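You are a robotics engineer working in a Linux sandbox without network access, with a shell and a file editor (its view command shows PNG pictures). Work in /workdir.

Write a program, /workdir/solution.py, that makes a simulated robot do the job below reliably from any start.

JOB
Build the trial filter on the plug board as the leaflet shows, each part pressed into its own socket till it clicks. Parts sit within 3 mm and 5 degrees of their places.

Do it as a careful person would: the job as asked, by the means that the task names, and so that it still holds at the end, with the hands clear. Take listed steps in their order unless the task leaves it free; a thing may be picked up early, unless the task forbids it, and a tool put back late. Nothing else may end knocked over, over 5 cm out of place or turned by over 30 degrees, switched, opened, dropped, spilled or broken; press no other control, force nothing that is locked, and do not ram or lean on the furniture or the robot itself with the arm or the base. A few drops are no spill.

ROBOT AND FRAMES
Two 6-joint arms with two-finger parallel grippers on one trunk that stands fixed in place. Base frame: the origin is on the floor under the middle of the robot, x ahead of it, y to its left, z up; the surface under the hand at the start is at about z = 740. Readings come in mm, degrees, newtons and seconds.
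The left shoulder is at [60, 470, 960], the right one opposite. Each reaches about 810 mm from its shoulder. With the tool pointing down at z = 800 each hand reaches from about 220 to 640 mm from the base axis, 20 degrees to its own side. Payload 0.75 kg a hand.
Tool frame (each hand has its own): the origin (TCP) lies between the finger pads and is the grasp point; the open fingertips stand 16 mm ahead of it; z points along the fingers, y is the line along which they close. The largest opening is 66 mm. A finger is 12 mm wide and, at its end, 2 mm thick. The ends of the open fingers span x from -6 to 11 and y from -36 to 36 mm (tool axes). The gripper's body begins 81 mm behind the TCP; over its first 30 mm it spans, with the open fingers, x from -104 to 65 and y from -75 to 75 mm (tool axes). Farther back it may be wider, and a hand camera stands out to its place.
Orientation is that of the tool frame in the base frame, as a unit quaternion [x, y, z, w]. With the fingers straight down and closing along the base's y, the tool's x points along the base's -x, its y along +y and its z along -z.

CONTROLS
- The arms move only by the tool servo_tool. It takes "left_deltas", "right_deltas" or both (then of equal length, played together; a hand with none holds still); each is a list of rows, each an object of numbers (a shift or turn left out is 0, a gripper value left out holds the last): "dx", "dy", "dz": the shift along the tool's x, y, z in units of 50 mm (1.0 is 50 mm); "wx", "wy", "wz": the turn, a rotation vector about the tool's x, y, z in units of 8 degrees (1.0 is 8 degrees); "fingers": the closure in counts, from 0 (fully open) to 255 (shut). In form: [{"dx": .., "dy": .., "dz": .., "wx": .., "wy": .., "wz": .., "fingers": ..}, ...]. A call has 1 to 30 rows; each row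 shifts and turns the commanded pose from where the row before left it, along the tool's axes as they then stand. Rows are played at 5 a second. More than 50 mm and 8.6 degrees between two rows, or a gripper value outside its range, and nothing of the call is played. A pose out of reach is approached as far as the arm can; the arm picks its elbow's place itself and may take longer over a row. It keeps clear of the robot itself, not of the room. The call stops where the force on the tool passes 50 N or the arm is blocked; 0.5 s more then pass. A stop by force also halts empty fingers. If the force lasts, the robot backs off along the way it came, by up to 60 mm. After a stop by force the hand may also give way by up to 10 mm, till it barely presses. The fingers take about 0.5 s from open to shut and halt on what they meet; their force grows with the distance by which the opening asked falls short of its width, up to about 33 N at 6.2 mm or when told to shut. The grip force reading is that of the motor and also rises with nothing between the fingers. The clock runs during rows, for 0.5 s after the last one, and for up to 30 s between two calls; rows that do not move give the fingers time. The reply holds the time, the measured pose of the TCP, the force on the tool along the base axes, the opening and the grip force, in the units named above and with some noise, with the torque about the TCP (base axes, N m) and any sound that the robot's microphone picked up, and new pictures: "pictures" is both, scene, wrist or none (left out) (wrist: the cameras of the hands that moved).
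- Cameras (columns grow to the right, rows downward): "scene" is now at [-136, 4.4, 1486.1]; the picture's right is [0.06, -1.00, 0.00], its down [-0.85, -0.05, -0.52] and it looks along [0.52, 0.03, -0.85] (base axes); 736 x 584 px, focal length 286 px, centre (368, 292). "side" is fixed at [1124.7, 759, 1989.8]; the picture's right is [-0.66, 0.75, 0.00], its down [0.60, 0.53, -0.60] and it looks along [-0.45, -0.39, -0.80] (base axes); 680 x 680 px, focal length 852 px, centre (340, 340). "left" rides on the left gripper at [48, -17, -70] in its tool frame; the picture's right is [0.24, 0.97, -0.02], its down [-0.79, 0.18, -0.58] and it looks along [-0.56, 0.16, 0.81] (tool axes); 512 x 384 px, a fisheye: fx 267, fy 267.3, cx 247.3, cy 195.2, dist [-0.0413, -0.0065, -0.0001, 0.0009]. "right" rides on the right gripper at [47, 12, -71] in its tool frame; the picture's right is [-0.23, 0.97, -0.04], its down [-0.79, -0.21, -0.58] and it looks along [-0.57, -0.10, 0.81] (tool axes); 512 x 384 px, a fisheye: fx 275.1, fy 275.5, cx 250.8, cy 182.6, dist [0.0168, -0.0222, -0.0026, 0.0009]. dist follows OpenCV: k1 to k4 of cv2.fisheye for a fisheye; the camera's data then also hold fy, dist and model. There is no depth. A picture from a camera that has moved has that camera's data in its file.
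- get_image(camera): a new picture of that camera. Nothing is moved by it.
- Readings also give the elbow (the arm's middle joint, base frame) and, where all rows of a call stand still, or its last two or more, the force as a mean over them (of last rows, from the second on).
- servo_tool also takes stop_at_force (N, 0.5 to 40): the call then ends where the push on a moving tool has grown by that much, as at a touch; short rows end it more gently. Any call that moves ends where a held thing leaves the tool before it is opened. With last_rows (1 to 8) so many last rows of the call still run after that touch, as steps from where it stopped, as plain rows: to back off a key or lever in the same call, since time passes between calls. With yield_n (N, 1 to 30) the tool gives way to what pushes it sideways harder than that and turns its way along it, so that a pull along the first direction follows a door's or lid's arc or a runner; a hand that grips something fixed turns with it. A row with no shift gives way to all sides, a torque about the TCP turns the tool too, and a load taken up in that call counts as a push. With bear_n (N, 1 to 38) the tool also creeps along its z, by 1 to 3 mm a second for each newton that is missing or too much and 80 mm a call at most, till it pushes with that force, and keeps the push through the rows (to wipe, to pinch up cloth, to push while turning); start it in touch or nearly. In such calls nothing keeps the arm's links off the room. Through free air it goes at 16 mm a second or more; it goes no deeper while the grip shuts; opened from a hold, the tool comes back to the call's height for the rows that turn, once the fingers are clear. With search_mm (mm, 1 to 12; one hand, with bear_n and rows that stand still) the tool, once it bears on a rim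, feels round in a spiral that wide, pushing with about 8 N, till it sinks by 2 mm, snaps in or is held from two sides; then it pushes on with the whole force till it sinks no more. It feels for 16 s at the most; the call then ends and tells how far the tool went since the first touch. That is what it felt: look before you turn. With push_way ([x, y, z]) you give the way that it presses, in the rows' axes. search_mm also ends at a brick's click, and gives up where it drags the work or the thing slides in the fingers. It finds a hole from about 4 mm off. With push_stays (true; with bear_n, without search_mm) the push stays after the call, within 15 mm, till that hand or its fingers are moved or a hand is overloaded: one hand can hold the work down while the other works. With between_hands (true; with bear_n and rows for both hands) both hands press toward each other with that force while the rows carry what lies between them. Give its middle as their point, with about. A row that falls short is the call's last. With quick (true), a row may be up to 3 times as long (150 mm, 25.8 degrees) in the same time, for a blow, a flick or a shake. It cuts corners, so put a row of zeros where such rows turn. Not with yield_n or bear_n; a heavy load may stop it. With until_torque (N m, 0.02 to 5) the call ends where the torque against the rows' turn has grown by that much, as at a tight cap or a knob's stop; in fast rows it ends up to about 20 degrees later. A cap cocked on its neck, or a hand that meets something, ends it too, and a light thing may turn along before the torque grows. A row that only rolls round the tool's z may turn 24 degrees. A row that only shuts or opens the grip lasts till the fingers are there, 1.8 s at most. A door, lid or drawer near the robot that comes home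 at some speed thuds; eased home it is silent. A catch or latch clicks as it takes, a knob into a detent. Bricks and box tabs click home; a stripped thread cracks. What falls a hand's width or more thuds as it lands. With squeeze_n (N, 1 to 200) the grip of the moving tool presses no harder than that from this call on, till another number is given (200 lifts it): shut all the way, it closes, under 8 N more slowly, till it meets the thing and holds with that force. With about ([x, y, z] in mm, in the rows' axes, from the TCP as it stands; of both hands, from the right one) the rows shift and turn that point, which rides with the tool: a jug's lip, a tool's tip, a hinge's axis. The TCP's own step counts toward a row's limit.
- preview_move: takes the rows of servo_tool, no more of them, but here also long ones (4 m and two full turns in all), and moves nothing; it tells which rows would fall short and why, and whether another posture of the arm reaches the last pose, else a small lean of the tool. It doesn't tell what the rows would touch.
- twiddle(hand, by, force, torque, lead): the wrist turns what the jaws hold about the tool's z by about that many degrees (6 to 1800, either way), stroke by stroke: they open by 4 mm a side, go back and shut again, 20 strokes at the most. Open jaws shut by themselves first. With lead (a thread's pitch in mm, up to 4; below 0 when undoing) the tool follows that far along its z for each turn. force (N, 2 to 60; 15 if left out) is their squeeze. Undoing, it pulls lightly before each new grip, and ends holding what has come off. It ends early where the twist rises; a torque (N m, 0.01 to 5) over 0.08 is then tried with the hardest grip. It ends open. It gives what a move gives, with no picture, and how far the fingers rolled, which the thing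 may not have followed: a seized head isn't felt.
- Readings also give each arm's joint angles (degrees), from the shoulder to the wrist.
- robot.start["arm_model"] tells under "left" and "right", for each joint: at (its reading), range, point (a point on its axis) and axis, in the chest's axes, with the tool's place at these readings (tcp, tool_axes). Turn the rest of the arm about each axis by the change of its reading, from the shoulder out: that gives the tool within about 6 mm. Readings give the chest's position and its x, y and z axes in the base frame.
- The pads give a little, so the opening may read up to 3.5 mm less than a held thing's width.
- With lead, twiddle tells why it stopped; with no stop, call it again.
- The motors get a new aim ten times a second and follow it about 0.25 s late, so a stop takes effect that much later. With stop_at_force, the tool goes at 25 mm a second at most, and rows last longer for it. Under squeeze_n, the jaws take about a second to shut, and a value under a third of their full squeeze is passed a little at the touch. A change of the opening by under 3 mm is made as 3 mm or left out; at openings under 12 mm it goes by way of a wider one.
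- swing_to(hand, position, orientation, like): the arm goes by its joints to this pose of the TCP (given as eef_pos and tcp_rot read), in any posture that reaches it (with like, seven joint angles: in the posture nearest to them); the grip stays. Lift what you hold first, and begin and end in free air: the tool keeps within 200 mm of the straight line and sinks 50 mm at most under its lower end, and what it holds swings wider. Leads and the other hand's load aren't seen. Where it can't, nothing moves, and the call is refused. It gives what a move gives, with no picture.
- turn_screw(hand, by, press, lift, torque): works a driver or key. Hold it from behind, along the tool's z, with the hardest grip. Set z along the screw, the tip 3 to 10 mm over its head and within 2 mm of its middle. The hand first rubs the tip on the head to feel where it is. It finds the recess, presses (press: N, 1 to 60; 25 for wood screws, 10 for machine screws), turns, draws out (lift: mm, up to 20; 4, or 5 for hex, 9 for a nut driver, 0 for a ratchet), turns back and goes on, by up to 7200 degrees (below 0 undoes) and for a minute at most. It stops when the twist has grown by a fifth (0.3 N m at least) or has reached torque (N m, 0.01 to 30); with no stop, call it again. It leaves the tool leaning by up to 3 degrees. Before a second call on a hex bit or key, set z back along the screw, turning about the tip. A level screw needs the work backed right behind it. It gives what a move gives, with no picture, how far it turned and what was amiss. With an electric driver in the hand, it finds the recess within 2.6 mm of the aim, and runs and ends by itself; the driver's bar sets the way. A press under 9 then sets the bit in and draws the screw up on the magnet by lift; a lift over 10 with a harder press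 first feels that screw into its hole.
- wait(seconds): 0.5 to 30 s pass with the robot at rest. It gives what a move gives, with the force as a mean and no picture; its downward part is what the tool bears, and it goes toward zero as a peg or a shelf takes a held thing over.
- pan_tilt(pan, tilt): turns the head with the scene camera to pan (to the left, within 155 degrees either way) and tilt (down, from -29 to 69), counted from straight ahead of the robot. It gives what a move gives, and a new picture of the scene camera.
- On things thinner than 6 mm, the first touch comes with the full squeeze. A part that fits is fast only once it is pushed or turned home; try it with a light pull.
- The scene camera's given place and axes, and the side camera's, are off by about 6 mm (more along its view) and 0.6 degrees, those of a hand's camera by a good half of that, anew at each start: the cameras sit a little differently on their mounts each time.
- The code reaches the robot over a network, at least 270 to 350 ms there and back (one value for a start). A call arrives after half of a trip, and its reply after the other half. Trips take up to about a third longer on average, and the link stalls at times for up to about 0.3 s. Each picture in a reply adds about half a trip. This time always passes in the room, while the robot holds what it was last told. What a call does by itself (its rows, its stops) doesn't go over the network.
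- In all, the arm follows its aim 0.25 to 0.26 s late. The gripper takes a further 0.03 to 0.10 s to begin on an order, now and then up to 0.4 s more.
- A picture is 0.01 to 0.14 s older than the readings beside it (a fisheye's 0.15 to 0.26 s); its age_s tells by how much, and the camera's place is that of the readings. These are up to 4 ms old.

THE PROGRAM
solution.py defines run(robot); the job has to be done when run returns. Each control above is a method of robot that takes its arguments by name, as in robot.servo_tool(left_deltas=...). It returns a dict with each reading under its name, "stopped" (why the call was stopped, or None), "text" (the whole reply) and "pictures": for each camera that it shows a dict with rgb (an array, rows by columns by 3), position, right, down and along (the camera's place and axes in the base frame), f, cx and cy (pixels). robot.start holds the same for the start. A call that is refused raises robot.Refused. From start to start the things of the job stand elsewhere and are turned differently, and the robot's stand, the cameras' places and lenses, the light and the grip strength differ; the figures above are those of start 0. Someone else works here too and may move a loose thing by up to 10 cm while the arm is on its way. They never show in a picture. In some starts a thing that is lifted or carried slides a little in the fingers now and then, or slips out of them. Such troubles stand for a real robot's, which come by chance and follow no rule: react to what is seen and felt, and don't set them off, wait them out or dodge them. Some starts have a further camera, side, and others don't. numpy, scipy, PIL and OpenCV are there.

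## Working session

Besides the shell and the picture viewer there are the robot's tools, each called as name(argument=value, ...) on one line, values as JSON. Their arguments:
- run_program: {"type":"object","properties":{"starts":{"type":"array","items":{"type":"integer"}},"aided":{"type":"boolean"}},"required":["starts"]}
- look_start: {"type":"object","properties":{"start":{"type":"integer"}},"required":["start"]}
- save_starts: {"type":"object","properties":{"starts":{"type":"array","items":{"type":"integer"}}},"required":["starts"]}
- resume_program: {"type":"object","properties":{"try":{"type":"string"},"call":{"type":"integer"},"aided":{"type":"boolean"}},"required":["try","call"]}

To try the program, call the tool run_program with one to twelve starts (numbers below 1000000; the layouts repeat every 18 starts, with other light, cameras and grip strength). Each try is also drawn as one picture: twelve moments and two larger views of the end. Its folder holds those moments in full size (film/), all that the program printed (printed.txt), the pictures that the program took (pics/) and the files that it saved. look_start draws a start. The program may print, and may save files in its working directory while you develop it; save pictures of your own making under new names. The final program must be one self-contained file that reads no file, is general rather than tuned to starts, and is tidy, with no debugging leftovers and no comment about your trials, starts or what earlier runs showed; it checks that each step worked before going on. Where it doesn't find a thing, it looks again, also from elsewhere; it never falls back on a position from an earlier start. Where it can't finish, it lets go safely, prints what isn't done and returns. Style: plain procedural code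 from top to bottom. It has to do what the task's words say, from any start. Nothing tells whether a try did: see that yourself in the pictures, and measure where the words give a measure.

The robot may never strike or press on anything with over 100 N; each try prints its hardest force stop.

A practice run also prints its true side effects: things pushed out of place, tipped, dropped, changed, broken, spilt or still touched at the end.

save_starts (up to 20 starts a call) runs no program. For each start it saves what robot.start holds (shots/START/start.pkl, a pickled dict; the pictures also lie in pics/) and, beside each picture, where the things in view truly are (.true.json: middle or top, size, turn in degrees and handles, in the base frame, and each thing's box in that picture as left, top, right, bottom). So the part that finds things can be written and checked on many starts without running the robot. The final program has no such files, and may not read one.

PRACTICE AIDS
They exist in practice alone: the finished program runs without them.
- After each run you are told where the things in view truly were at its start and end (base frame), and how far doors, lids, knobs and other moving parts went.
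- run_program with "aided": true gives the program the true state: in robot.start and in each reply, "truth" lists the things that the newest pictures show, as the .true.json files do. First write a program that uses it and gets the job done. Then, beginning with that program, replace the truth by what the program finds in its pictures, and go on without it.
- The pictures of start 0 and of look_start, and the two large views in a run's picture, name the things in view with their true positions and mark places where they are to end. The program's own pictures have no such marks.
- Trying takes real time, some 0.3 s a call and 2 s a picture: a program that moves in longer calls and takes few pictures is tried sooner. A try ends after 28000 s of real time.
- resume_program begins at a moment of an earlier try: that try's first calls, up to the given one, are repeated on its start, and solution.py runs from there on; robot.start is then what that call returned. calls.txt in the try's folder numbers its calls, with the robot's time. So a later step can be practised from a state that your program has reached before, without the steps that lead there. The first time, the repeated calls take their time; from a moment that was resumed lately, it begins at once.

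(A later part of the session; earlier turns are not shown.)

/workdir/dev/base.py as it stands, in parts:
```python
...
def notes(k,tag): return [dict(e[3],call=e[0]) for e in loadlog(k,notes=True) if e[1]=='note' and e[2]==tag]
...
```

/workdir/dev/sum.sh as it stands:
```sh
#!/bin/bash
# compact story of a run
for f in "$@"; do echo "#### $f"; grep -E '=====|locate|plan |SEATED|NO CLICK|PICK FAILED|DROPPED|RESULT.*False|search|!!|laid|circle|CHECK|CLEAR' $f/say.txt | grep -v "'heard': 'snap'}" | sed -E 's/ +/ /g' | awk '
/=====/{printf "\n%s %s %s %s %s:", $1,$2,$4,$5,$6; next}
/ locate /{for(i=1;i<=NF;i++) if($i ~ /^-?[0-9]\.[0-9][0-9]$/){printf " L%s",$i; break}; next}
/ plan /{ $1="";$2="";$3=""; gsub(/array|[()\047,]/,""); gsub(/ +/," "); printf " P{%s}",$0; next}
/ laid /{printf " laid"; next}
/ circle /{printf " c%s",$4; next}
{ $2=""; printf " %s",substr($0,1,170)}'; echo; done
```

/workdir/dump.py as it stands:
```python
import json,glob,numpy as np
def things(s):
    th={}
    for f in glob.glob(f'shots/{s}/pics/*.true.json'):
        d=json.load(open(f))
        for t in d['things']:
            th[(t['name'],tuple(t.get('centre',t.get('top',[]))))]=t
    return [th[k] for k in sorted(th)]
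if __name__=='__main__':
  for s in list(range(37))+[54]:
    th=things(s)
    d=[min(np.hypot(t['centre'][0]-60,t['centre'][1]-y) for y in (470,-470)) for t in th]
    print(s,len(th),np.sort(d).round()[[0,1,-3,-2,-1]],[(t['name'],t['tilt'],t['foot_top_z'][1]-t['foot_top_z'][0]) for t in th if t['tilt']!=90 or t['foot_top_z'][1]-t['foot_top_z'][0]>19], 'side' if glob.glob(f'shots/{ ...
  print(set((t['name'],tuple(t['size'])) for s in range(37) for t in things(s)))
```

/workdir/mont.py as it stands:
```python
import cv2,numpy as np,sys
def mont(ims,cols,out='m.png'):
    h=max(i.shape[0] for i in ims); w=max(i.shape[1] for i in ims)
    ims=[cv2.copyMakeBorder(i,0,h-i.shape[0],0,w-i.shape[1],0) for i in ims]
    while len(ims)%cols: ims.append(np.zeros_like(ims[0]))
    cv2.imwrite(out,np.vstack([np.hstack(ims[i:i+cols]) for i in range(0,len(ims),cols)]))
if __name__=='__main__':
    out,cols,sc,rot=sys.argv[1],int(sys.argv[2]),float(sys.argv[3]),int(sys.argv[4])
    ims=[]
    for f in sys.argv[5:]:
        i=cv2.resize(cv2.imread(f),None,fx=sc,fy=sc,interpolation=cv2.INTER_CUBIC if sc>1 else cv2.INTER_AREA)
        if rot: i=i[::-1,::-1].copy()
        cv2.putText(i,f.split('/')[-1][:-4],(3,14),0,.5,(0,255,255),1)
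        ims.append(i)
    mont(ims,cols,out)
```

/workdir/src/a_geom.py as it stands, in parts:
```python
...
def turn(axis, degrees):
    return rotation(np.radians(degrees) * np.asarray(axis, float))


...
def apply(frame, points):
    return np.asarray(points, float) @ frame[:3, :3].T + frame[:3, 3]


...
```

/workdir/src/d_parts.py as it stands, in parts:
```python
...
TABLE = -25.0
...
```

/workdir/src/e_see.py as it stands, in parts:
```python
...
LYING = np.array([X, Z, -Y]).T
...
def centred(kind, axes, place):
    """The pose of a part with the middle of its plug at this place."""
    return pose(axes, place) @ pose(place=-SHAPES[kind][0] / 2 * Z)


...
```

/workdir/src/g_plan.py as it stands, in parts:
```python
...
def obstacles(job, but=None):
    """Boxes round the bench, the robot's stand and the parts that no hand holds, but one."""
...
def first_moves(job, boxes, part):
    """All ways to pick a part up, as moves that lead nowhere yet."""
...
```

```bash
cd /workdir/dev && cat t21.py && timeout 500 python t21.py 0 2>&1 | tail -30
```

```text
from t17 import *
import collections
def mkjob(k):
    job,S=load(k); find_furniture(job,S); job.arms=[SimpleNamespace(**a) for a in notes(k,'arms')[0]['arms']]
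    job.parts=[SimpleNamespace(kind=kk,frame=P,failures=[],seated=False) for kk,P,t in GT[k[1]]]; return job
if __name__=='__main__':
  for s in map(int,sys.argv[1:]):
    job=mkjob((10,s)); t=time.time(); order=socket_order(job); print(s,order,time.time()-t)
    for i in order:
        kind=SOCKETS[i][1]; c=[p for p in job.parts if p.kind==kind and not p.seated]
        if not c: job.parts.append(SimpleNamespace(kind=kind,frame=SEATS[i],failures=[],seated=True)); continue
        p=c[0]; t=time.time(); m=plan_move(job,p,SEATS[i])
        print(i,kind,p.frame[:3,3].round(),'%.1fs'%(time.time()-t),m and (m.arm.name,int(m.grip),float(m.opening),'%.2f %.2f'%(m.picking,m.cost),None if m.rest is None else (m.rest[:3,3].round(),m.rest[:2,2].round(1))))
        p.frame=SEATS[i]; p.seated=True
order 15 (3, 'film capacitor', 96, 0, 90) 0.13186207227229726
order 16 (3, '4.7 nF capacitor', 24, 22, 90) 0.6838338710919979
order 17 (3, '4.7 nF capacitor', 24, -22, 90) 0.3049155209196175
order 18 (3, '1 nF capacitor', 144, 22, 90) 0.6363188453600787
order 19 (3, '1 nF capacitor', 144, -22, 90) 0.1581942794527813
order 7 (2, 'neutral link', 180, -66, 0) 0.0706433514327082
order 6 (2, 'small choke', 60, -66, 0) 0.11710100610886202
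order 5 (2, 'large choke', -60, -66, 0) 0.12987291629382122
order 4 (2, 'neutral link', -180, -66, 0) 0.17030382444780595
order 3 (2, 'line link', 180, 66, 0) 0.07051606256329532
order 2 (2, 'small choke', 60, 66, 0) 0.11704178952426439
order 1 (2, 'large choke', -60, 66, 0) 0.14053589478008746
order 0 (2, 'fuse', -180, 66, 0) 0.2679336800938359
0 [0, 1, 2, 3, 4, 5, 6, 7, 19, 18, 17, 16, 15, 14, 13, 12, 8, 9, 10, 11] 1.335352897644043
0 fuse [ 253. -121.  -16.] 0.4s ('right', 450, 36.92504622962932, '1.81 2.78', (array([ 188., -112.,    8.]), array([-0.9,  0.5])))
1 large choke [436.  49. -16.] 0.4s ('right', 47, 46.0, '0.07 0.90', (array([164., -52.,   8.]), array([-0.5, -0.9])))
2 small choke [-247. -126.  -16.] 0.4s ('left', 46, 40.0, '1.75 2.54', (array([ 38., -21.,   8.]), array([ 0.3, -1. ])))
3 line link [-408. -208.  -16.] 0.4s ('left', 443, 40.0, '1.32 2.11', (array([ 13., -48.,   8.]), array([ 0.5, -0.9])))
4 neutral link [ 143. -191.  -16.] 0.4s ('left', 27, 42.0, '1.05 1.99', (array([-50., -50.,   8.]), array([ 0.7, -0.7])))
5 large choke [-360.  175.  -16.] 0.4s ('left', 45, 46.0, '0.06 0.86', (array([ 78., -21.,   8.]), array([ 0.3, -1. ])))
6 small choke [-325.   18.   -5.] 0.2s ('left', 99, 46.0, '0.54 0.69', None)
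7 neutral link [393. 192. -16.] 0.2s ('right', 68, 46.0, '0.21 0.31', None)
15 film capacitor [-267.   35.  -16.] 0.4s ('left', 45, 46.0, '0.06 0.86', (array([-91.,  -2.,   8.]), array([-1. ,  0.3])))
14 film capacitor [253.  62. -16.] 0.4s ('right', 447, 49.0, '1.85 2.73', (array([ 149., -110.,    8.]), array([-1. ,  0.3])))
13 resistor [-478. -144.  -16.] 0.2s ('left', 68, 46.0, '0.21 0.36', None)
12 varistor [ 68. 118. -16.] 0.3s ('left', 442, 47.83135401666597, '2.14 3.02', (array([ -12., -104.,    8.]), array([-0.9, -0.5])))
8 earth link [ -39. -178.  -16.] 0.4s ('left', 44, 46.0, '0.41 1.26', (array([-132., -101.,    8.]), array([ 0.9, -0.5])))
9 ferrite [250. 103. -16.] 0.3s ('right', 39, 42.0, '1.37 2.30', (array([126., -84.,   8.]), array([-0.7, -0.7])))
10 earth link [-465.  -32.  -16.] 0.4s ('left', 46, 46.0, '0.06 0.84', (array([  86., -112.,    8.]), array([1. , 0.3])))
11 earth link [-231.  238.  -16.] 0.3s ('left', 438, 36.0, '1.48 2.39', (array([ 130., -118.,    8.]), array([0.7, 0.7])))
```

run_program(starts=[9,10,12,13,14,15])

```text
start 9: the program ran to its end; ended at 1425 s after 617 calls; force stops 0; side effects: none; picture: runs/018_start9/film.png
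truly, at the start (base frame, mm): fuse plug middle [608.0, -211.0, 753.0], turned -110.0 degrees; large choke middle [433.0, -427.0, 753.0], turned -28.0 degrees; small choke middle [285.0, 231.0, 753.0], turned -42.0 degrees; line link middle [242.0, 116.0, 753.0], turned 47.0 degrees; neutral link middle [516.0, -435.0, 753.0], turned -174.0 degrees; large choke middle [333.0, 478.0, 753.0], turned 166.0 degrees; small choke middle [492.0, 515.0, 753.0], turned -16.0 degrees; neutral link middle [367.0, -452.0, 753.0], turned 67.0 degrees; earth link middle [313.0, 280.0, 753.0], turned -103.0 degrees; ferrite plug middle [533.0, -256.0, 753.0], turned 67.0 degrees; earth link middle [614.0, 231.0, 753.0], turned -178.0 degrees; earth link middle [508.0, 254.0, 753.0], turned -112.0 degrees; varistor plug middle [231.0, -262.0, 753.0], turned 86.0 degrees; resistor plug middle [597.0, 103.0, 753.0], turned -2.0 degrees; film capacitor middle [256.0, -113.0, 753.0], turned -23.0 degrees; film capacitor middle [401.0, 437.0, 753.0], turned 44.0 degrees
truly, at the end (base frame, mm): fuse plug middle [525.0, 189.0, 775.0], turned 88.0 degrees; large choke middle [521.0, 69.0, 788.0], turned 88.0 degrees; small choke middle [386.0, -47.0, 783.0], turned 88.0 degrees; line link middle [515.0, -171.0, 777.0], turned 88.0 degrees; neutral link middle [382.0, -168.0, 777.0], turned 88.0 degrees; large choke middle [390.0, 73.0, 787.0], turned 88.0 degrees; small choke middle [518.0, -52.0, 783.0], turned 88.0 degrees; neutral link middle [393.0, 193.0, 777.0], turned 88.0 degrees; earth link middle [337.0, -166.0, 777.0], turned -92.0 degrees; ferrite plug middle [343.0, 74.0, 778.0], turned 88.0 degrees; earth link middle [347.0, 193.0, 777.0], turned -92.0 degrees;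 earth link middle [340.0, -46.0, 777.0], turned 88.0 degrees; varistor plug middle [458.0, 155.0, 783.0], turned -2.0 degrees; resistor plug middle [456.0, 107.0, 775.0], turned -2.0 degrees; film capacitor middle [454.0, 35.0, 782.0], turned -2.0 degrees; film capacitor middle [451.0, -85.0, 782.0], turned -2.0 degrees
calls 617 pics 99 real 1223s cpu 72s

start 10: the program ran to its end; ended at 1341 s after 558 calls; force stops 0; side effects: none; picture: runs/018_start10/film.png
truly, at the start (base frame, mm): fuse plug middle [278.0, -224.0, 750.0], turned -155.0 degrees; large choke middle [253.0, -294.0, 750.0], turned 139.0 degrees; small choke middle [316.0, 120.0, 750.0], turned 152.0 degrees; line link middle [303.0, 228.0, 750.0], turned 91.0 degrees; neutral link middle [448.0, -222.0, 752.0], turned 8.0 degrees; large choke middle [385.0, 506.0, 750.0], turned -5.0 degrees; small choke middle [307.0, 357.0, 750.0], turned 157.0 degrees; neutral link middle [570.0, -217.0, 750.0], turned 0.0 degrees; earth link middle [682.0, 368.0, 750.0], turned -103.0 degrees; ferrite plug middle [289.0, 52.0, 750.0], turned -85.0 degrees; earth link middle [537.0, 511.0, 750.0], turned -58.0 degrees; earth link middle [601.0, 246.0, 750.0], turned -21.0 degrees; varistor plug middle [422.0, -372.0, 750.0], turned -86.0 degrees; resistor plug middle [293.0, 519.0, 750.0], turned 99.0 degrees; film capacitor middle [274.0, -97.0, 750.0], turned 165.0 degrees; film capacitor middle [624.0, 288.0, 750.0], turned -90.0 degrees
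truly, at the end (base frame, mm): fuse plug middle [545.0, 218.0, 773.0], turned 88.0 degrees; large choke middle [409.0, 102.0, 785.0], turned 88.0 degrees; small choke middle [406.0, -18.0, 780.0], turned 88.0 degrees; line link middle [535.0, -142.0, 775.0], turned 88.0 degrees; neutral link middle [413.0, 222.0, 775.0], turned -92.0 degrees; large choke middle [541.0, 98.0, 785.0], turned 88.0 degrees; small choke middle [538.0, -23.0, 781.0], turned 88.0 degrees; neutral link middle [403.0, -139.0, 775.0], turned 88.0 degrees; earth link middle [357.0, -137.0, 774.0], turned 88.0 degrees; ferrite plug middle [363.0, 103.0, 775.0], turned 88.0 degrees; earth link middle [367.0, 223.0, 775.0], turned 88.0 degrees; earth link middle [360.0, -17.0, 774.0], turned 88.0 degrees; varistor plug middle [477.0, 184.0, 780.0], turned -2.0 degrees; resistor plug middle [476.0, 136.0, 773.0], turned -2.0 degrees; film capacitor middle [471.0, -56.0, 779.0], turned -2.0 degrees; film capacitor middle [474.0, 64.0, 779.0], turned -2.0 degrees
calls 558 pics 96 real 1136s cpu 60s

start 12: the program ran to its end; ended at 1423 s after 590 calls; force stops 0; side effects: none; picture: runs/018_start12/film.png
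truly, at the start (base frame, mm): fuse plug middle [292.0, -455.0, 755.0], turned 80.0 degrees; large choke middle [411.0, -407.0, 755.0], turned -58.0 degrees; small choke middle [582.0, 155.0, 755.0], turned -44.0 degrees; line link middle [456.0, 506.0, 755.0], turned 21.0 degrees; neutral link middle [394.0, -461.0, 755.0], turned 75.0 degrees; large choke middle [692.0, 383.0, 755.0], turned 121.0 degrees; small choke middle [294.0, 484.0, 755.0], turned -81.0 degrees; neutral link middle [606.0, -273.0, 755.0], turned -130.0 degrees; earth link middle [374.0, 538.0, 755.0], turned 93.0 degrees; ferrite plug middle [297.0, -212.0, 755.0], turned -28.0 degrees; earth link middle [292.0, 278.0, 755.0], turned 30.0 degrees; earth link middle [373.0, 474.0, 755.0], turned -28.0 degrees; varistor plug middle [323.0, -397.0, 755.0], turned -82.0 degrees; resistor plug middle [523.0, 272.0, 755.0], turned -107.0 degrees; film capacitor middle [578.0, -403.0, 755.0], turned 136.0 degrees; film capacitor middle [527.0, 495.0, 755.0], turned 54.0 degrees
truly, at the end (base frame, mm): fuse plug middle [515.0, 207.0, 777.0], turned 89.0 degrees; large choke middle [512.0, 87.0, 789.0], turned 89.0 degrees; small choke middle [378.0, -31.0, 785.0], turned 89.0 degrees; line link middle [507.0, -154.0, 779.0], turned 89.0 degrees; neutral link middle [383.0, 209.0, 779.0], turned 89.0 degrees; large choke middle [380.0, 90.0, 790.0], turned 89.0 degrees; small choke middle [510.0, -34.0, 785.0], turned 89.0 degrees; neutral link middle [375.0, -151.0, 779.0], turned 89.0 degrees; earth link middle [329.0, -150.0, 779.0], turned 89.0 degrees; ferrite plug middle [334.0, 90.0, 780.0], turned 89.0 degrees; earth link middle [332.0, -30.0, 779.0], turned 89.0 degrees; earth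 link middle [337.0, 210.0, 779.0], turned -91.0 degrees; varistor plug middle [448.0, 172.0, 785.0], turned -1.0 degrees; resistor plug middle [447.0, 124.0, 777.0], turned -1.0 degrees; film capacitor middle [445.0, 52.0, 784.0], turned -1.0 degrees; film capacitor middle [443.0, -68.0, 784.0], turned -1.0 degrees
calls 590 pics 103 real 1208s cpu 72s

start 13: the program ran to its end; ended at 1570 s after 634 calls; force stops 0; side effects: none; picture: runs/018_start13/film.png
truly, at the start (base frame, mm): fuse plug middle [608.0, -248.0, 752.0], turned 152.0 degrees; large choke middle [704.0, -435.0, 752.0], turned 63.0 degrees; small choke middle [721.0, 375.0, 752.0], turned -122.0 degrees; line link middle [599.0, 425.0, 752.0], turned 53.0 degrees; neutral link middle [392.0, -277.0, 752.0], turned -175.0 degrees; large choke middle [697.0, 227.0, 752.0], turned 90.0 degrees; small choke middle [334.0, 388.0, 752.0], turned 71.0 degrees; neutral link middle [293.0, -208.0, 752.0], turned 167.0 degrees; earth link middle [482.0, 416.0, 752.0], turned -2.0 degrees; ferrite plug middle [304.0, -283.0, 752.0], turned 60.0 degrees; earth link middle [255.0, 94.0, 752.0], turned 70.0 degrees; earth link middle [518.0, 241.0, 752.0], turned 68.0 degrees; varistor plug middle [478.0, -276.0, 752.0], turned -102.0 degrees; resistor plug middle [611.0, 222.0, 752.0], turned -95.0 degrees; film capacitor middle [296.0, -493.0, 752.0], turned 73.0 degrees; film capacitor middle [440.0, 242.0, 752.0], turned 102.0 degrees
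truly, at the end (base frame, mm): fuse plug middle [529.0, 157.0, 775.0], turned 91.0 degrees; large choke middle [531.0, 37.0, 787.0], turned 91.0 degrees; small choke middle [533.0, -83.0, 783.0], turned 91.0 degrees; line link middle [535.0, -203.0, 777.0], turned 91.0 degrees; neutral link middle [403.0, -205.0, 776.0], turned 91.0 degrees; large choke middle [399.0, 35.0, 787.0], turned 91.0 degrees; small choke middle [401.0, -85.0, 783.0], turned 91.0 degrees; neutral link middle [397.0, 155.0, 776.0], turned 91.0 degrees; earth link middle [357.0, -206.0, 777.0], turned 91.0 degrees; ferrite plug middle [353.0, 34.0, 778.0], turned 91.0 degrees; earth link middle [351.0, 154.0, 776.0], turned 91.0 degrees; earth link middle [355.0, -86.0, 776.0], turned 91.0 degrees; varistor plug middle [464.0, 120.0, 783.0], turned 1.0 degrees; resistor plug middle [464.0, 72.0, 775.0], turned 1.0 degrees; film capacitor middle [467.0, -120.0, 781.0], turned -179.0 degrees; film capacitor middle [465.0, 0.0, 781.0], turned 1.0 degrees
calls 634 pics 98 real 1318s cpu 69s

start 14: the program ran to its end; ended at 1469 s after 613 calls; force stops 0; side effects: none; picture: runs/018_start14/film.png
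truly, at the start (base frame, mm): fuse plug middle [544.0, -311.0, 740.0], turned -129.0 degrees; large choke middle [282.0, -329.0, 740.0], turned -19.0 degrees; small choke middle [291.0, 16.0, 740.0], turned -150.0 degrees; line link middle [677.0, 202.0, 740.0], turned -130.0 degrees; neutral link middle [374.0, -326.0, 740.0], turned 19.0 degrees; large choke middle [602.0, 394.0, 740.0], turned 15.0 degrees; small choke middle [309.0, 424.0, 740.0], turned 13.0 degrees; neutral link middle [387.0, -515.0, 740.0], turned -61.0 degrees; earth link middle [280.0, 326.0, 740.0], turned 10.0 degrees; ferrite plug middle [460.0, -524.0, 740.0], turned -82.0 degrees; earth link middle [699.0, 350.0, 740.0], turned -4.0 degrees; earth link middle [507.0, 434.0, 740.0], turned -124.0 degrees; varistor plug middle [720.0, -376.0, 740.0], turned -153.0 degrees; resistor plug middle [654.0, 276.0, 740.0], turned -41.0 degrees; film capacitor middle [330.0, -431.0, 740.0], turned 172.0 degrees; film capacitor middle [422.0, 437.0, 740.0], turned 59.0 degrees
truly, at the end (base frame, mm): fuse plug middle [541.0, 119.0, 763.0], turned 93.0 degrees; large choke middle [416.0, -9.0, 775.0], turned 93.0 degrees; small choke middle [555.0, -121.0, 771.0], turned 93.0 degrees; line link middle [561.0, -241.0, 764.0], turned 93.0 degrees; neutral link middle [410.0, 111.0, 764.0], turned 93.0 degrees; large choke middle [548.0, -2.0, 775.0], turned 93.0 degrees; small choke middle [422.0, -129.0, 771.0], turned 93.0 degrees; neutral link middle [429.0, -249.0, 765.0], turned 93.0 degrees; earth link middle [377.0, -131.0, 765.0], turned 93.0 degrees; ferrite plug middle [370.0, -11.0, 765.0], turned 93.0 degrees; earth link middle [364.0, 109.0, 765.0], turned 93.0 degrees;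 earth link middle [383.0, -251.0, 765.0], turned -87.0 degrees; varistor plug middle [477.0, 79.0, 770.0], turned 3.0 degrees; resistor plug middle [480.0, 31.0, 763.0], turned 3.0 degrees; film capacitor middle [484.0, -41.0, 769.0], turned 3.0 degrees; film capacitor middle [490.0, -161.0, 769.0], turned -177.0 degrees
calls 613 pics 105 real 1228s cpu 69s

start 15: the program ran to its end; ended at 961 s after 323 calls; force stops 0; side effects: none; picture: runs/018_start15/film.png
truly, at the start (base frame, mm): fuse plug middle [293.0, -169.0, 751.0], turned 125.0 degrees; large choke middle [722.0, -200.0, 751.0], turned 111.0 degrees; small choke middle [446.0, 320.0, 753.0], turned -64.0 degrees; line link middle [610.0, 520.0, 751.0], turned 41.0 degrees; neutral link middle [627.0, -164.0, 751.0], turned -29.0 degrees; large choke middle [300.0, 463.0, 751.0], turned 2.0 degrees; small choke middle [307.0, 140.0, 751.0], turned -21.0 degrees; neutral link middle [376.0, -382.0, 751.0], turned 138.0 degrees; earth link middle [491.0, 497.0, 751.0], turned -83.0 degrees; ferrite plug middle [302.0, -343.0, 751.0], turned -180.0 degrees; earth link middle [399.0, 562.0, 751.0], turned -132.0 degrees; earth link middle [608.0, 255.0, 751.0], turned -22.0 degrees; varistor plug middle [382.0, -185.0, 751.0], turned 168.0 degrees; resistor plug middle [614.0, 40.0, 751.0], turned 61.0 degrees; film capacitor middle [678.0, -322.0, 751.0], turned 119.0 degrees; film capacitor middle [712.0, 412.0, 751.0], turned -173.0 degrees
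truly, at the end (base frame, mm): fuse plug middle [553.0, 249.0, 773.0], turned 90.0 degrees; large choke middle [788.0, -213.0, 751.0], turned 120.0 degrees; small choke middle [421.0, 8.0, 782.0], turned 90.0 degrees; line link middle [553.0, -112.0, 775.0], turned 90.0 degrees; neutral link middle [421.0, -112.0, 775.0], turned 90.0 degrees; large choke middle [553.0, 129.0, 786.0], turned 90.0 degrees; small choke middle [553.0, 9.0, 781.0], turned 90.0 degrees; neutral link middle [421.0, 248.0, 775.0], turned -90.0 degrees; earth link middle [491.0, 497.0, 751.0], turned -83.0 degrees; ferrite plug middle [302.0, -343.0, 751.0], turned -180.0 degrees; earth link middle [399.0, 562.0, 751.0], turned -132.0 degrees; earth link middle [608.0, 255.0, 751.0], turned -22.0 degrees; varistor plug middle [382.0, -185.0, 751.0], turned 168.0 degrees; resistor plug middle [614.0, 40.0, 751.0], turned 61.0 degrees; film capacitor middle [678.0, -322.0, 751.0], turned 119.0 degrees; film capacitor middle [712.0, 412.0, 751.0], turned -173.0 degrees
Not done: the large choke of step 2 isn't in its socket at (-60, -66) mm on the board.
Not done: the earth link of step 3 isn't in its socket at (-180, -112) mm on the board.
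Not done: the ferrite of step 3 isn't in its socket at (-60, -112) mm on the board.
Not done: the earth link of step 3 isn't in its socket at (60, -112) mm on the board.
Not done: the earth link of step 3 isn't in its socket at (180, -112) mm on the board.
Not done: the varistor of step 3 isn't in its socket at (-144, 0) mm on the board.
Not done: the resistor of step 3 isn't in its socket at (-96, 0) mm on the board.
Not done: the film capacitor of step 3 isn't in its socket at (-24, 0) mm on the board.
Not done: the film capacitor of step 3 isn't in its socket at (96, 0) mm on the board.
Not done: the 4.7 nF capacitor of step 3 isn't in its socket at (24, 22) mm on the board.
Not done: the 4.7 nF capacitor of step 3 isn't in its socket at (24, -22) mm on the board.
Not done: the 1 nF capacitor of step 3 isn't in its socket at (144, 22) mm on the board.
Not done: the 1 nF capacitor of step 3 isn't in its socket at (144, -22) mm on the board.
calls 323 pics 136 real 899s cpu 132s
```

```bash
cd /workdir && dev/sum.sh runs/018_start15 | cut -c1-1500; dev/sum.sh runs/018_start{9,10,12,13,14} | grep -E '####|NO CLICK|FAILED|DROPPED|search|CHECK|CLEAR|!!' | cut -c1-900
```

```text
#### runs/018_start15

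[41 127s] 0 fuse : L0.75 P{ right 46 46 0.1 0.9 [122. -51.]} laid L0.55 P{ left 72 46 0.2 0.4 False} [66  SEATED
[68 214s] 2 small choke: L0.89 P{ left 68 46 0.2 0.4 False} c1.50 [82  SEATED
[84 252s] 1 large choke: L0.75 P{ left 23 46 0.3 1.2 [-126. -84.]} laid L0.67 P{ left 72 46 0.2 0.3 False} [109  SEATED
[111 315s] 3 line link: L0.91 P{ left 45 46 0.1 0.8 [ -4. -46.]} laid L0.83 P{ right 72 46 0.2 0.3 False} [135  SEATED
[137 376s] 5 large choke: L0.70 P{ right 26 46 0.6 1.6 [184. -82.]} [144  PICK FAILED [146  search large choke 0.50 [289.6 287.2 -16.5] [149  search inspect large choke 0.59 (array([289.5, 286.8, -15. ]), array([ 0. , 1. , -0.1])) [149  CHECK survey again [168  CHECK survey again [188  RESULT 5 False
[188 557s] 6 small choke: L0.80 P{ left 454 52 2.0 2.8 [ 40. -51.]} laid L0.73 P{ right 72 46 0.2 0.3 False} [217  NO CLICK c1.50 c3 [235  SEATED
[237 699s] 4 neutral link: L0.90 P{ right 46 46 0.1 0.8 [144. -76.]} laid L0.79 P{ left 72 46 0.2 0.3 False} [263  SEATED
[265 761s] 7 neutral link: L0.87 P{ right 64 46 0.2 0.5 False} [280  SEATED
[282 799s] 5 large choke: [282  CHECK survey again [301  CHECK survey again [321  RESULT 5 False
#### runs/018_start9
#### runs/018_start10
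#### runs/018_start12
[387 954s] 14 film capacitor: L0.36 P{ None} [390  search film capacitor 0.73 [436.4 133.5 -16.5] [393  search inspect film capacitor 0.70 (array([435.6, 135. , -16.6]), array([ 0., 1., -0.])) P{ right 41 46 0.1 1.0 [ 6. -102.]} laid L0.71 P{ left 72 46 0.3 0.4 False} [419  SEATED
#### runs/018_start13
#### runs/018_start14
[41 129s] 1 large choke: L0.74 P{ left 45 46 0.1 1.0 [-120. -81.]} laid L0.71 P{ right 68 46 0.2 0.5 False} [60  PICK FAILED [62  search large choke 0.70 [-106.4 -26.6 8.5] [65  search inspect large choke 0.71 (array([-106.3, -26.6, 8.4]), array([ 0., 1., -0.])) P{ right 68 46 0.2 0.5 False} [88  SEATED
[544 1304s] 10 earth link: L0.88 P{ left 449 40 1.1 2.0 [-147. -96.]} [551  PICK FAILED [553  search earth link 0.81 [-407. -184.5 -16.5] [556  search inspect earth link 0.86 (array([-407. , -184.6, -16.8]), array([ 0., 1., -0.])) P{ left 446 40 1.2 2.1 [-154. -112.]} laid L0.80 P{ right 66 46 0.2 0.4 False} c1.50 c3 [580  SEATED
```

View /workdir/runs/018_start15/film.png

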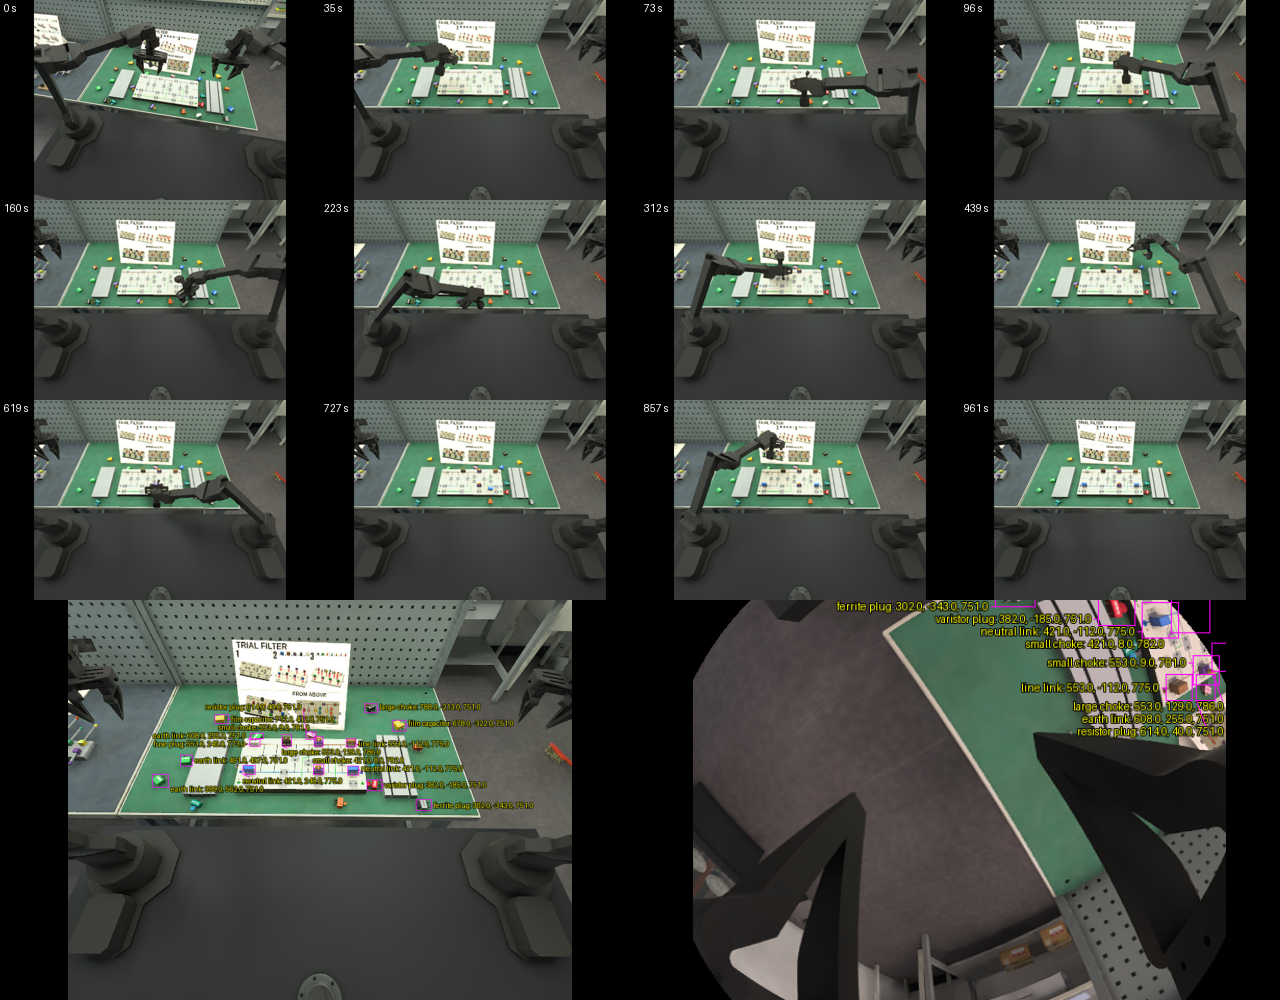

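```bash
cd /workdir && cat src/b_kin.py src/d_parts.py dev/base.py
```

```text
# ---------------------------------------------------------------- the arms' geometry

UPPER_ARM = np.array([59.55, 0, 300.0])
FOREARM = 300.0
HAND_LENGTH = 199.7
STIFFNESS = 1000 * np.array([150, 200, 330, 58, 140, 14])  # N mm per radian
# By how many degrees each joint trails its aim: per N m of weight, by friction, and by friction per N m.
DRAG = np.array([[0, 0.15, 0], [0.1, 0.45, 0.06], [0.1, 0.35, 0.03], [0.1, 0.1, 0], [0.1, 0.2, 0], [0, 0.25, 0]])
DRAG_DOUBT = np.array([[0, 0.1, 0], [0.15, 0.25, 0.05], [0.15, 0.2, 0.04], [0.3, 0.1, 0], [0.5, 0.15, 0], [0, 0.15, 0]])


def roll(angle):
    c, s = np.cos(angle), np.sin(angle)
    return np.array([[c, -s, 0], [s, c, 0], [0, 0, 1]])


def pitch(angle):
    c, s = np.cos(angle), np.sin(angle)
    return np.array([[c, 0, s], [0, 1, 0], [-s, 0, c]])


def chain(arm, joints):
    """The tool's pose, and a point and the axis of each joint, at these angles (radians)."""
    side, shoulder = arm.side, arm.shoulder
    waist = roll(side * joints[0])
    elbow = shoulder + waist @ pitch(joints[1]) @ UPPER_ARM
    forearm = waist @ pitch(joints[1] + joints[2]) @ roll(side * joints[3])
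    wrist = elbow + FOREARM * forearm[:, 2]
    hand = forearm @ pitch(joints[4]) @ roll(side * joints[5])
    points = np.array([shoulder, shoulder, elbow, wrist, wrist, wrist])
    axes = np.array([side * Z, waist[:, 1], waist[:, 1], side * forearm[:, 2], forearm[:, 1], side * hand[:, 2]])
    return pose(hand, wrist + HAND_LENGTH * hand[:, 2]), points, axes


def forward(arm, joints):
    return chain(arm, joints)[0]


def backward(arm, tools):
    """Joint angles for one pose of the tool or many, with the elbow up and the wrist bent downward."""
    wrist = tools[..., :3, 3] - HAND_LENGTH * tools[..., :3, 2] - arm.shoulder
    x, y, z = wrist.reshape(-1, 3).T
    upper, crook = np.linalg.norm(UPPER_ARM), np.arctan2(UPPER_ARM[0], UPPER_ARM[2])
    span = np.clip(np.sqrt(x * x + y * y + z * z), 20, upper + FOREARM - 1e-6)
    heading = np.arctan2(y, x)
    lean = (np.arctan2(np.hypot(x, y), z) - crook
            - np.arccos((upper ** 2 + span ** 2 - FOREARM ** 2) / (2 * upper * span)))
    bend = crook + np.arccos((span ** 2 - upper ** 2 - FOREARM ** 2) / (2 * upper * FOREARM))
    forearm = Rotation.from_euler("ZY", np.c_[heading, lean + bend]).as_matrix()
    rest = forearm.transpose(0, 2, 1) @ tools[..., :3, :3].reshape(-1, 3, 3)
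    twist, spin = np.arctan2(rest[:, 1, 2], rest[:, 0, 2]), np.arctan2(rest[:, 2, 1], -rest[:, 2, 0])
    nod = np.arccos(np.clip(rest[:, 2, 2], -1, 1))
    joints = np.c_[arm.side * heading, lean, bend, arm.side * twist, nod, arm.side * spin]
    return joints.reshape(tools.shape[:-2] + (6,))


def read_tool(reply, name):
    return pose(Rotation.from_quat(reply[name + "_tcp_rot"]).as_matrix(), reply[name + "_eef_pos"])


def new_arm(start, name):
    """An arm: base maps its readings to the board's frame, zero holds its joints' offsets."""
    model = start["arm_model"][name]
    shoulder = np.array(start["chest position"]) + np.array(model["point"][1]) @ np.array(start["chest axes"])
    arm = SimpleNamespace(name=name, side=np.sign(model["axis"][0][2]), shoulder=shoulder,
                          base=np.eye(4), zero=np.zeros(6), views=[], gap=start[name + "_finger_gap"],
                          lens=start["pictures"][name], part=None, dropped=False, adrift=True, ways=np.zeros(6),
                          drag=DRAG.copy(), drag_scatter=np.array([np.diag(row ** 2) for row in DRAG_DOUBT]))
    tool = read_tool(start, name)
    arm.joints = arm.aim = arm.goal = backward(arm, tool)
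    arm.mount = arm.stated_mount = inverse(tool) @ camera_pose(arm.lens)
    arm.stated_base = arm.base
    return arm


def tool_at(arm, joints=None):
    """The tool's true pose in the board's frame, at these readings or the latest ones."""
    return arm.base @ forward(arm, (arm.joints if joints is None else joints) + arm.zero)


def joints_for(arm, tool):
    return backward(arm, inverse(arm.base) @ tool) - arm.zero


def levers(points, axes, place):
    """How a frame at a place shifts and turns for turns about these axes (6 x n)."""
    return np.hstack([np.cross(axes, place - points), axes]).T


def joint_levers(arm, joints, place):
    _, points, axes = chain(arm, joints + arm.zero)
    return levers(apply(arm.base, points), axes @ arm.base[:3, :3].T, place)


def calibrate(arm, rounds):
    """Fits the arm's base, its joints' offsets and its camera's mount to all its views of the board."""
    prior = 1 / np.r_[15, 15, 15, np.radians([0.4, 0.4, 3]),
                      np.radians([0.01, 0.5, 0.5, 2.5, 2.5, 4]), 3, 3, 3, np.radians([0.4, 0.4, 0.4])] ** 2
    for _ in range(rounds):
        hub = pose(place=arm.shoulder)
        known = np.diag(prior)
        pull = -prior * np.r_[offset(arm.base @ hub, arm.stated_base @ hub), arm.zero,
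                              offset(arm.mount, arm.stated_mount)]
        for joints, seen, scatter in arm.views:
            tool = tool_at(arm, joints)
            camera = tool @ arm.mount
            by_joints = joint_levers(arm, joints, camera[:3, 3])
            slope = np.hstack([np.eye(6, 3), levers(apply(arm.base, arm.shoulder), np.eye(3), camera[:3, 3]),
                               by_joints, np.kron(np.eye(2), tool[:3, :3])])
            weight = np.linalg.inv(scatter + by_joints @ by_joints.T * np.radians(0.035) ** 2)
            miss = offset(seen, camera)
            if len(arm.views) > 7:
                weight = weight / (1 + miss @ weight @ miss / 30)
            known += slope.T @ weight @ slope
            pull += slope.T @ weight @ miss
        step = np.linalg.solve(known, pull)
        arm.base = nudged(arm.base @ hub, step[:6]) @ inverse(hub)
        arm.zero = arm.zero + step[6:12]
        arm.mount = nudged(arm.mount, step[12:])
    arm.unsure = np.linalg.inv(known)


# ---------------------------------------------------------------- the shapes of parts and fingers

TABLE = -25.0
WIDE_OPEN = 66.0
# A finger's sections in the tool's frame: z, the span in x, and the thickness.
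FINGER = np.array([(-75, -21, 23, 28), (-50, -21, 23, 28), (-5, -9, 12.5, 9.8), (16, -2.5, 8.5, 1.6)])
WIDTH, THICKNESS, PIN_LENGTH = 34.0, 17.0, 15.0


def block(x, y, z):
    """The corners of a box with these spans."""
    return np.array([(a, b, c) for a in x for b in y for c in z], float)


def disc(diameter, thickness, top, rounding=0.45):
    """A disc with a rounded rim that stands on edge, with its axis along y."""
    rim = min(rounding * thickness, diameter / 2)
    rings = [(diameter / 2 - rim * (1 - np.cos(a)), np.sign(a) * (thickness / 2 - rim) + rim * np.sin(a))
             for a in np.radians([-80, -25, 25, 80])]
    return np.array([(radius * np.sin(a), y, top - diameter / 2 + radius * np.cos(a))
                     for a in np.arange(16) * np.pi / 8 for radius, y in rings])


def rod(diameter, length, top):
    return disc(diameter, length, top, 0.04)[:, [1, 0, 2]]


# Part frame: the origin between the pins on the plug's underside, x through the pins, z up.
# For each kind, the height of its plug and the component on top of it.
SHAPES = {
    "fuse": (18, rod(5.5, 20, 25)), "resistor": (18, rod(6, 18, 25)), "ferrite": (18, rod(10, 24.5, 30)),
    "large choke": (18, disc(30, 11, 48.5)), "small choke": (18, disc(21.5, 8, 40)),
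    "varistor": (18, disc(20, 4, 40)), "film capacitor": (18, block((-13, 13), (-5, 5), (18, 37))),
    "4.7 nF capacitor": (18, disc(14, 4, 34)), "1 nF capacitor": (18, disc(10, 4, 30)),
    "line link": (28, None), "neutral link": (28, None), "earth link": (28, None),
}
PINS = [block((x - 1.7, x + 1.7), (-1.5, 1.5), (-PIN_LENGTH, 0)) for x in (-PIN_OFFSET, PIN_OFFSET)]


def plug(kind, grown=0.0):
    x, y = WIDTH / 2 + grown, THICKNESS / 2 + grown
    return block((-x, x), (-y, y), (-grown, SHAPES[kind][0] + grown))


def solids_of(kind):
    return [*PINS, plug(kind)] + ([] if SHAPES[kind][1] is None else [SHAPES[kind][1]])


def top_of(kind):
    return solids_of(kind)[-1][:, 2].max()


def fingers(gap, grown=0.0):
    """The two fingers as convex solids in the tool's frame."""
    one = np.concatenate([block((low - grown, high + grown), (gap / 2, gap / 2 + thick + grown), (z + grown,))
                          for z, low, high, thick in FINGER])
    return [one, one * (1, -1, 1)]


def silhouette(picture, view, solid):
    """The pixels round a convex solid, in order."""
    points = apply(view, solid)
    ahead = unit(points.mean(0))
    across = unit(np.cross(ahead, X + 0.1 * Y))
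    flat = points @ np.array([across, np.cross(ahead, across)]).T / np.maximum(points @ ahead, 0.1)[:, None]
    ring = points[cv2.convexHull(flat.astype(np.float32), returnPoints=False).ravel()]
    fine = np.linspace(ring, np.roll(ring, -1, 0), 8, endpoint=False, axis=1)
    return project(picture, fine.reshape(-1, 3))


def covered(picture, view, solids):
    """Which pixels show these convex solids."""
    mask = np.zeros(picture["rgb"].shape[:2], np.uint8)
    for solid in solids:
        if apply(view, solid)[:, 2].max() > 0:
            cv2.fillPoly(mask, [np.round(8 * silhouette(picture, view, solid)).astype(np.int32)], 1, shift=3)
    return mask > 0


def clear_view(picture):
    """Which pixels of a hand's picture show something other than its own fingers."""
    height, width = picture["rgb"].shape[:2]
    pixels = np.stack(np.meshgrid(np.arange(width), np.arange(height)), -1)
    own = covered(picture, inverse(picture["pose"]) @ picture["tool"], fingers(max(picture["gap"], 42), 2))
    return (in_view(picture, pixels, 1) & ~own).astype(np.float32)
import sys,glob,json,pickle,os,time
sys.path.insert(0,'/workdir')
os.chdir('/workdir')
for _f in sorted(glob.glob('/workdir/src/*.py')): exec(compile(open(_f).read(),_f,'exec'))
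from mont import mont
from dump import things
np.set_printoptions(precision=2,suppress=True,linewidth=160)
def loadpic(f):
    p=json.load(open(f[:-4]+'.json')); p['rgb']=cv2.imread(f)[:,:,::-1].copy(); return p
def loadstart(s): return pickle.load(open(f'/workdir/shots/{s}/start.pkl','rb'))
def big(im,k): return cv2.resize(np.ascontiguousarray(im),None,fx=k,fy=k,interpolation=cv2.INTER_CUBIC)
def rundir(k): return sorted(glob.glob(f'/workdir/runs/{k[0]:03d}_start{k[1]}' if isinstance(k,tuple) else f'/workdir/runs/{k:03d}_*'))[0]
def loadlog(k,notes=False):
    d=rundir(k); f=open(d+'/log.pkl','rb'); L=[]
    files={c:sorted(glob.glob(f'{d}/pics/*_{c}.png'),key=lambda n:int(n.split('/')[-1].split('_')[0])) for c in ('left','right','scene','side')}
    while True:
        try: e=pickle.load(f)
        except Exception: break
        if e[1]=='note':
            if notes: L.append(e)
            continue
        for c,p in e[3]['pictures'].items():
            p['file']=files[c].pop(0) if files[c] else None; p['call']=e[0]
        L.append(e)
    return L
def withrgb(p):
    p=dict(p); p['rgb']=cv2.imread(p['file'])[:,:,::-1].copy(); return p
def say(*a): print(*a)
def note(*a,**k): pass
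def plot(curves,title='',w=600,h=150):
    im=np.full((h,w,3),255,np.uint8); lo=min(np.min(c) for c in curves); hi=max(np.max(c) for c in curves)+1e-9
    for c,col in zip(curves,[(200,0,0),(0,0,220),(0,150,0),(0,0,0),(200,0,200),(0,160,200)]):
        P=np.c_[np.linspace(5,w-5,len(c)),h-5-(np.array(c)-lo)/(hi-lo)*(h-20)].astype(np.int32)
        cv2.polylines(im,[P],False,col,1,cv2.LINE_AA)
        for p in P: cv2.circle(im,tuple(p.tolist()),2,col,-1)
    cv2.putText(im,f'{title} {lo:.2f}..{hi:.2f}',(3,11),0,.4,(0,0,0),1); cv2.rectangle(im,(0,0),(w-1,h-1),(0,0,0)); return im
def show(ims,cols,out='m.png'): mont([np.ascontiguousarray(np.clip(i if i.ndim==3 else np.dstack([i]*3),0,255).astype(np.uint8)[:,:,::-1]) for i in ims],cols,out)
def label(im,t,at=(3,12),col=(255,255,0)):
    im=np.ascontiguousarray(im); cv2.putText(im,str(t),at,0,.42,col,1,cv2.LINE_AA); return im

def snaps(k,rgb=True):
    out=[];last={}
    for e in loadlog(k,notes=True):
        if e[1]!='note': last.update(e[3]['pictures'])
        elif e[2]=='snap':
            p=last[e[3]['hand']]; p=withrgb(p) if rgb else dict(p); p.update(e[3]); out.append(p)
    return out
def notes(k,tag): return [dict(e[3],call=e[0]) for e in loadlog(k,notes=True) if e[1]=='note' and e[2]==tag]
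def gam(im,g=.6): return (255*(np.clip(im,0,255)/255.)**g).astype(np.uint8)
```

```bash
cd /workdir/dev && cat > v1.py <<'EOF'
from base import *
import base
base.say=lambda *a:None
def mkjob(k,n=0):
    a=notes(k,'arms')[n]
    job=SimpleNamespace(arms=[SimpleNamespace(**x) for x in a['arms']],racks=a['racks'],leaflet=a['leaflet'],parts=[SimpleNamespace(**p) for p in a['parts']])
    return job
if __name__=='__main__':
    job=mkjob((18,15)); job.racks=[]
    for arm in job.arms: print(arm.name,apply(arm.base,arm.shoulder))
    kind=sys.argv[1] if len(sys.argv)>1 else 'large choke'
    for v in (310,280,250,220,190,-150,-180,-205):
        row=[]
        for u in range(-560,561,70):
            if abs(u)<235 and v>150: row.append(' . '); continue
            n=0
            for yaw in range(0,360,30):
                p=SimpleNamespace(kind=kind,frame=centred(kind,turn(Z,yaw)@LYING,(u,v,TABLE+8.5)),failures=[],seated=False); job.parts=[p]
                m=first_moves(job,obstacles(job,p),p)
                n+= bool(m) and min(x.picking for x in m)<6
            row.append('%3d'%n)
        print('%5d'%v,' '.join(row))
EOF
timeout 550 python v1.py
```

```text
left [-402.26 -421.54  191.46]
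right [ 541.53 -424.94  191.78]
  310   0   5  10   8   0  .   .   .   .   .   .   .    0   0   0   5   1
  280   8  11  12  11   1  .   .   .   .   .   .   .    0   8  11  12   9
  250  11  12  12  12   4  .   .   .   .   .   .   .   11  12  12  12  12
  220  12  12  12  12   7  .   .   .   .   .   .   .   12  12  12  12  12
  190  12  12  12  12  12  .   .   .   .   .   .   .   12  12  12  12  12
 -150  12  12  12  12  12  11   8   8   8   8   8  11  12  12  12  12  12
 -180  12  12  12  12  12  12  12  12  12  12  12  12  12  12  12  12  12
 -205  12  12  12  12  12  12  12  12  12  12  12  12  12  12  12  12  12
```

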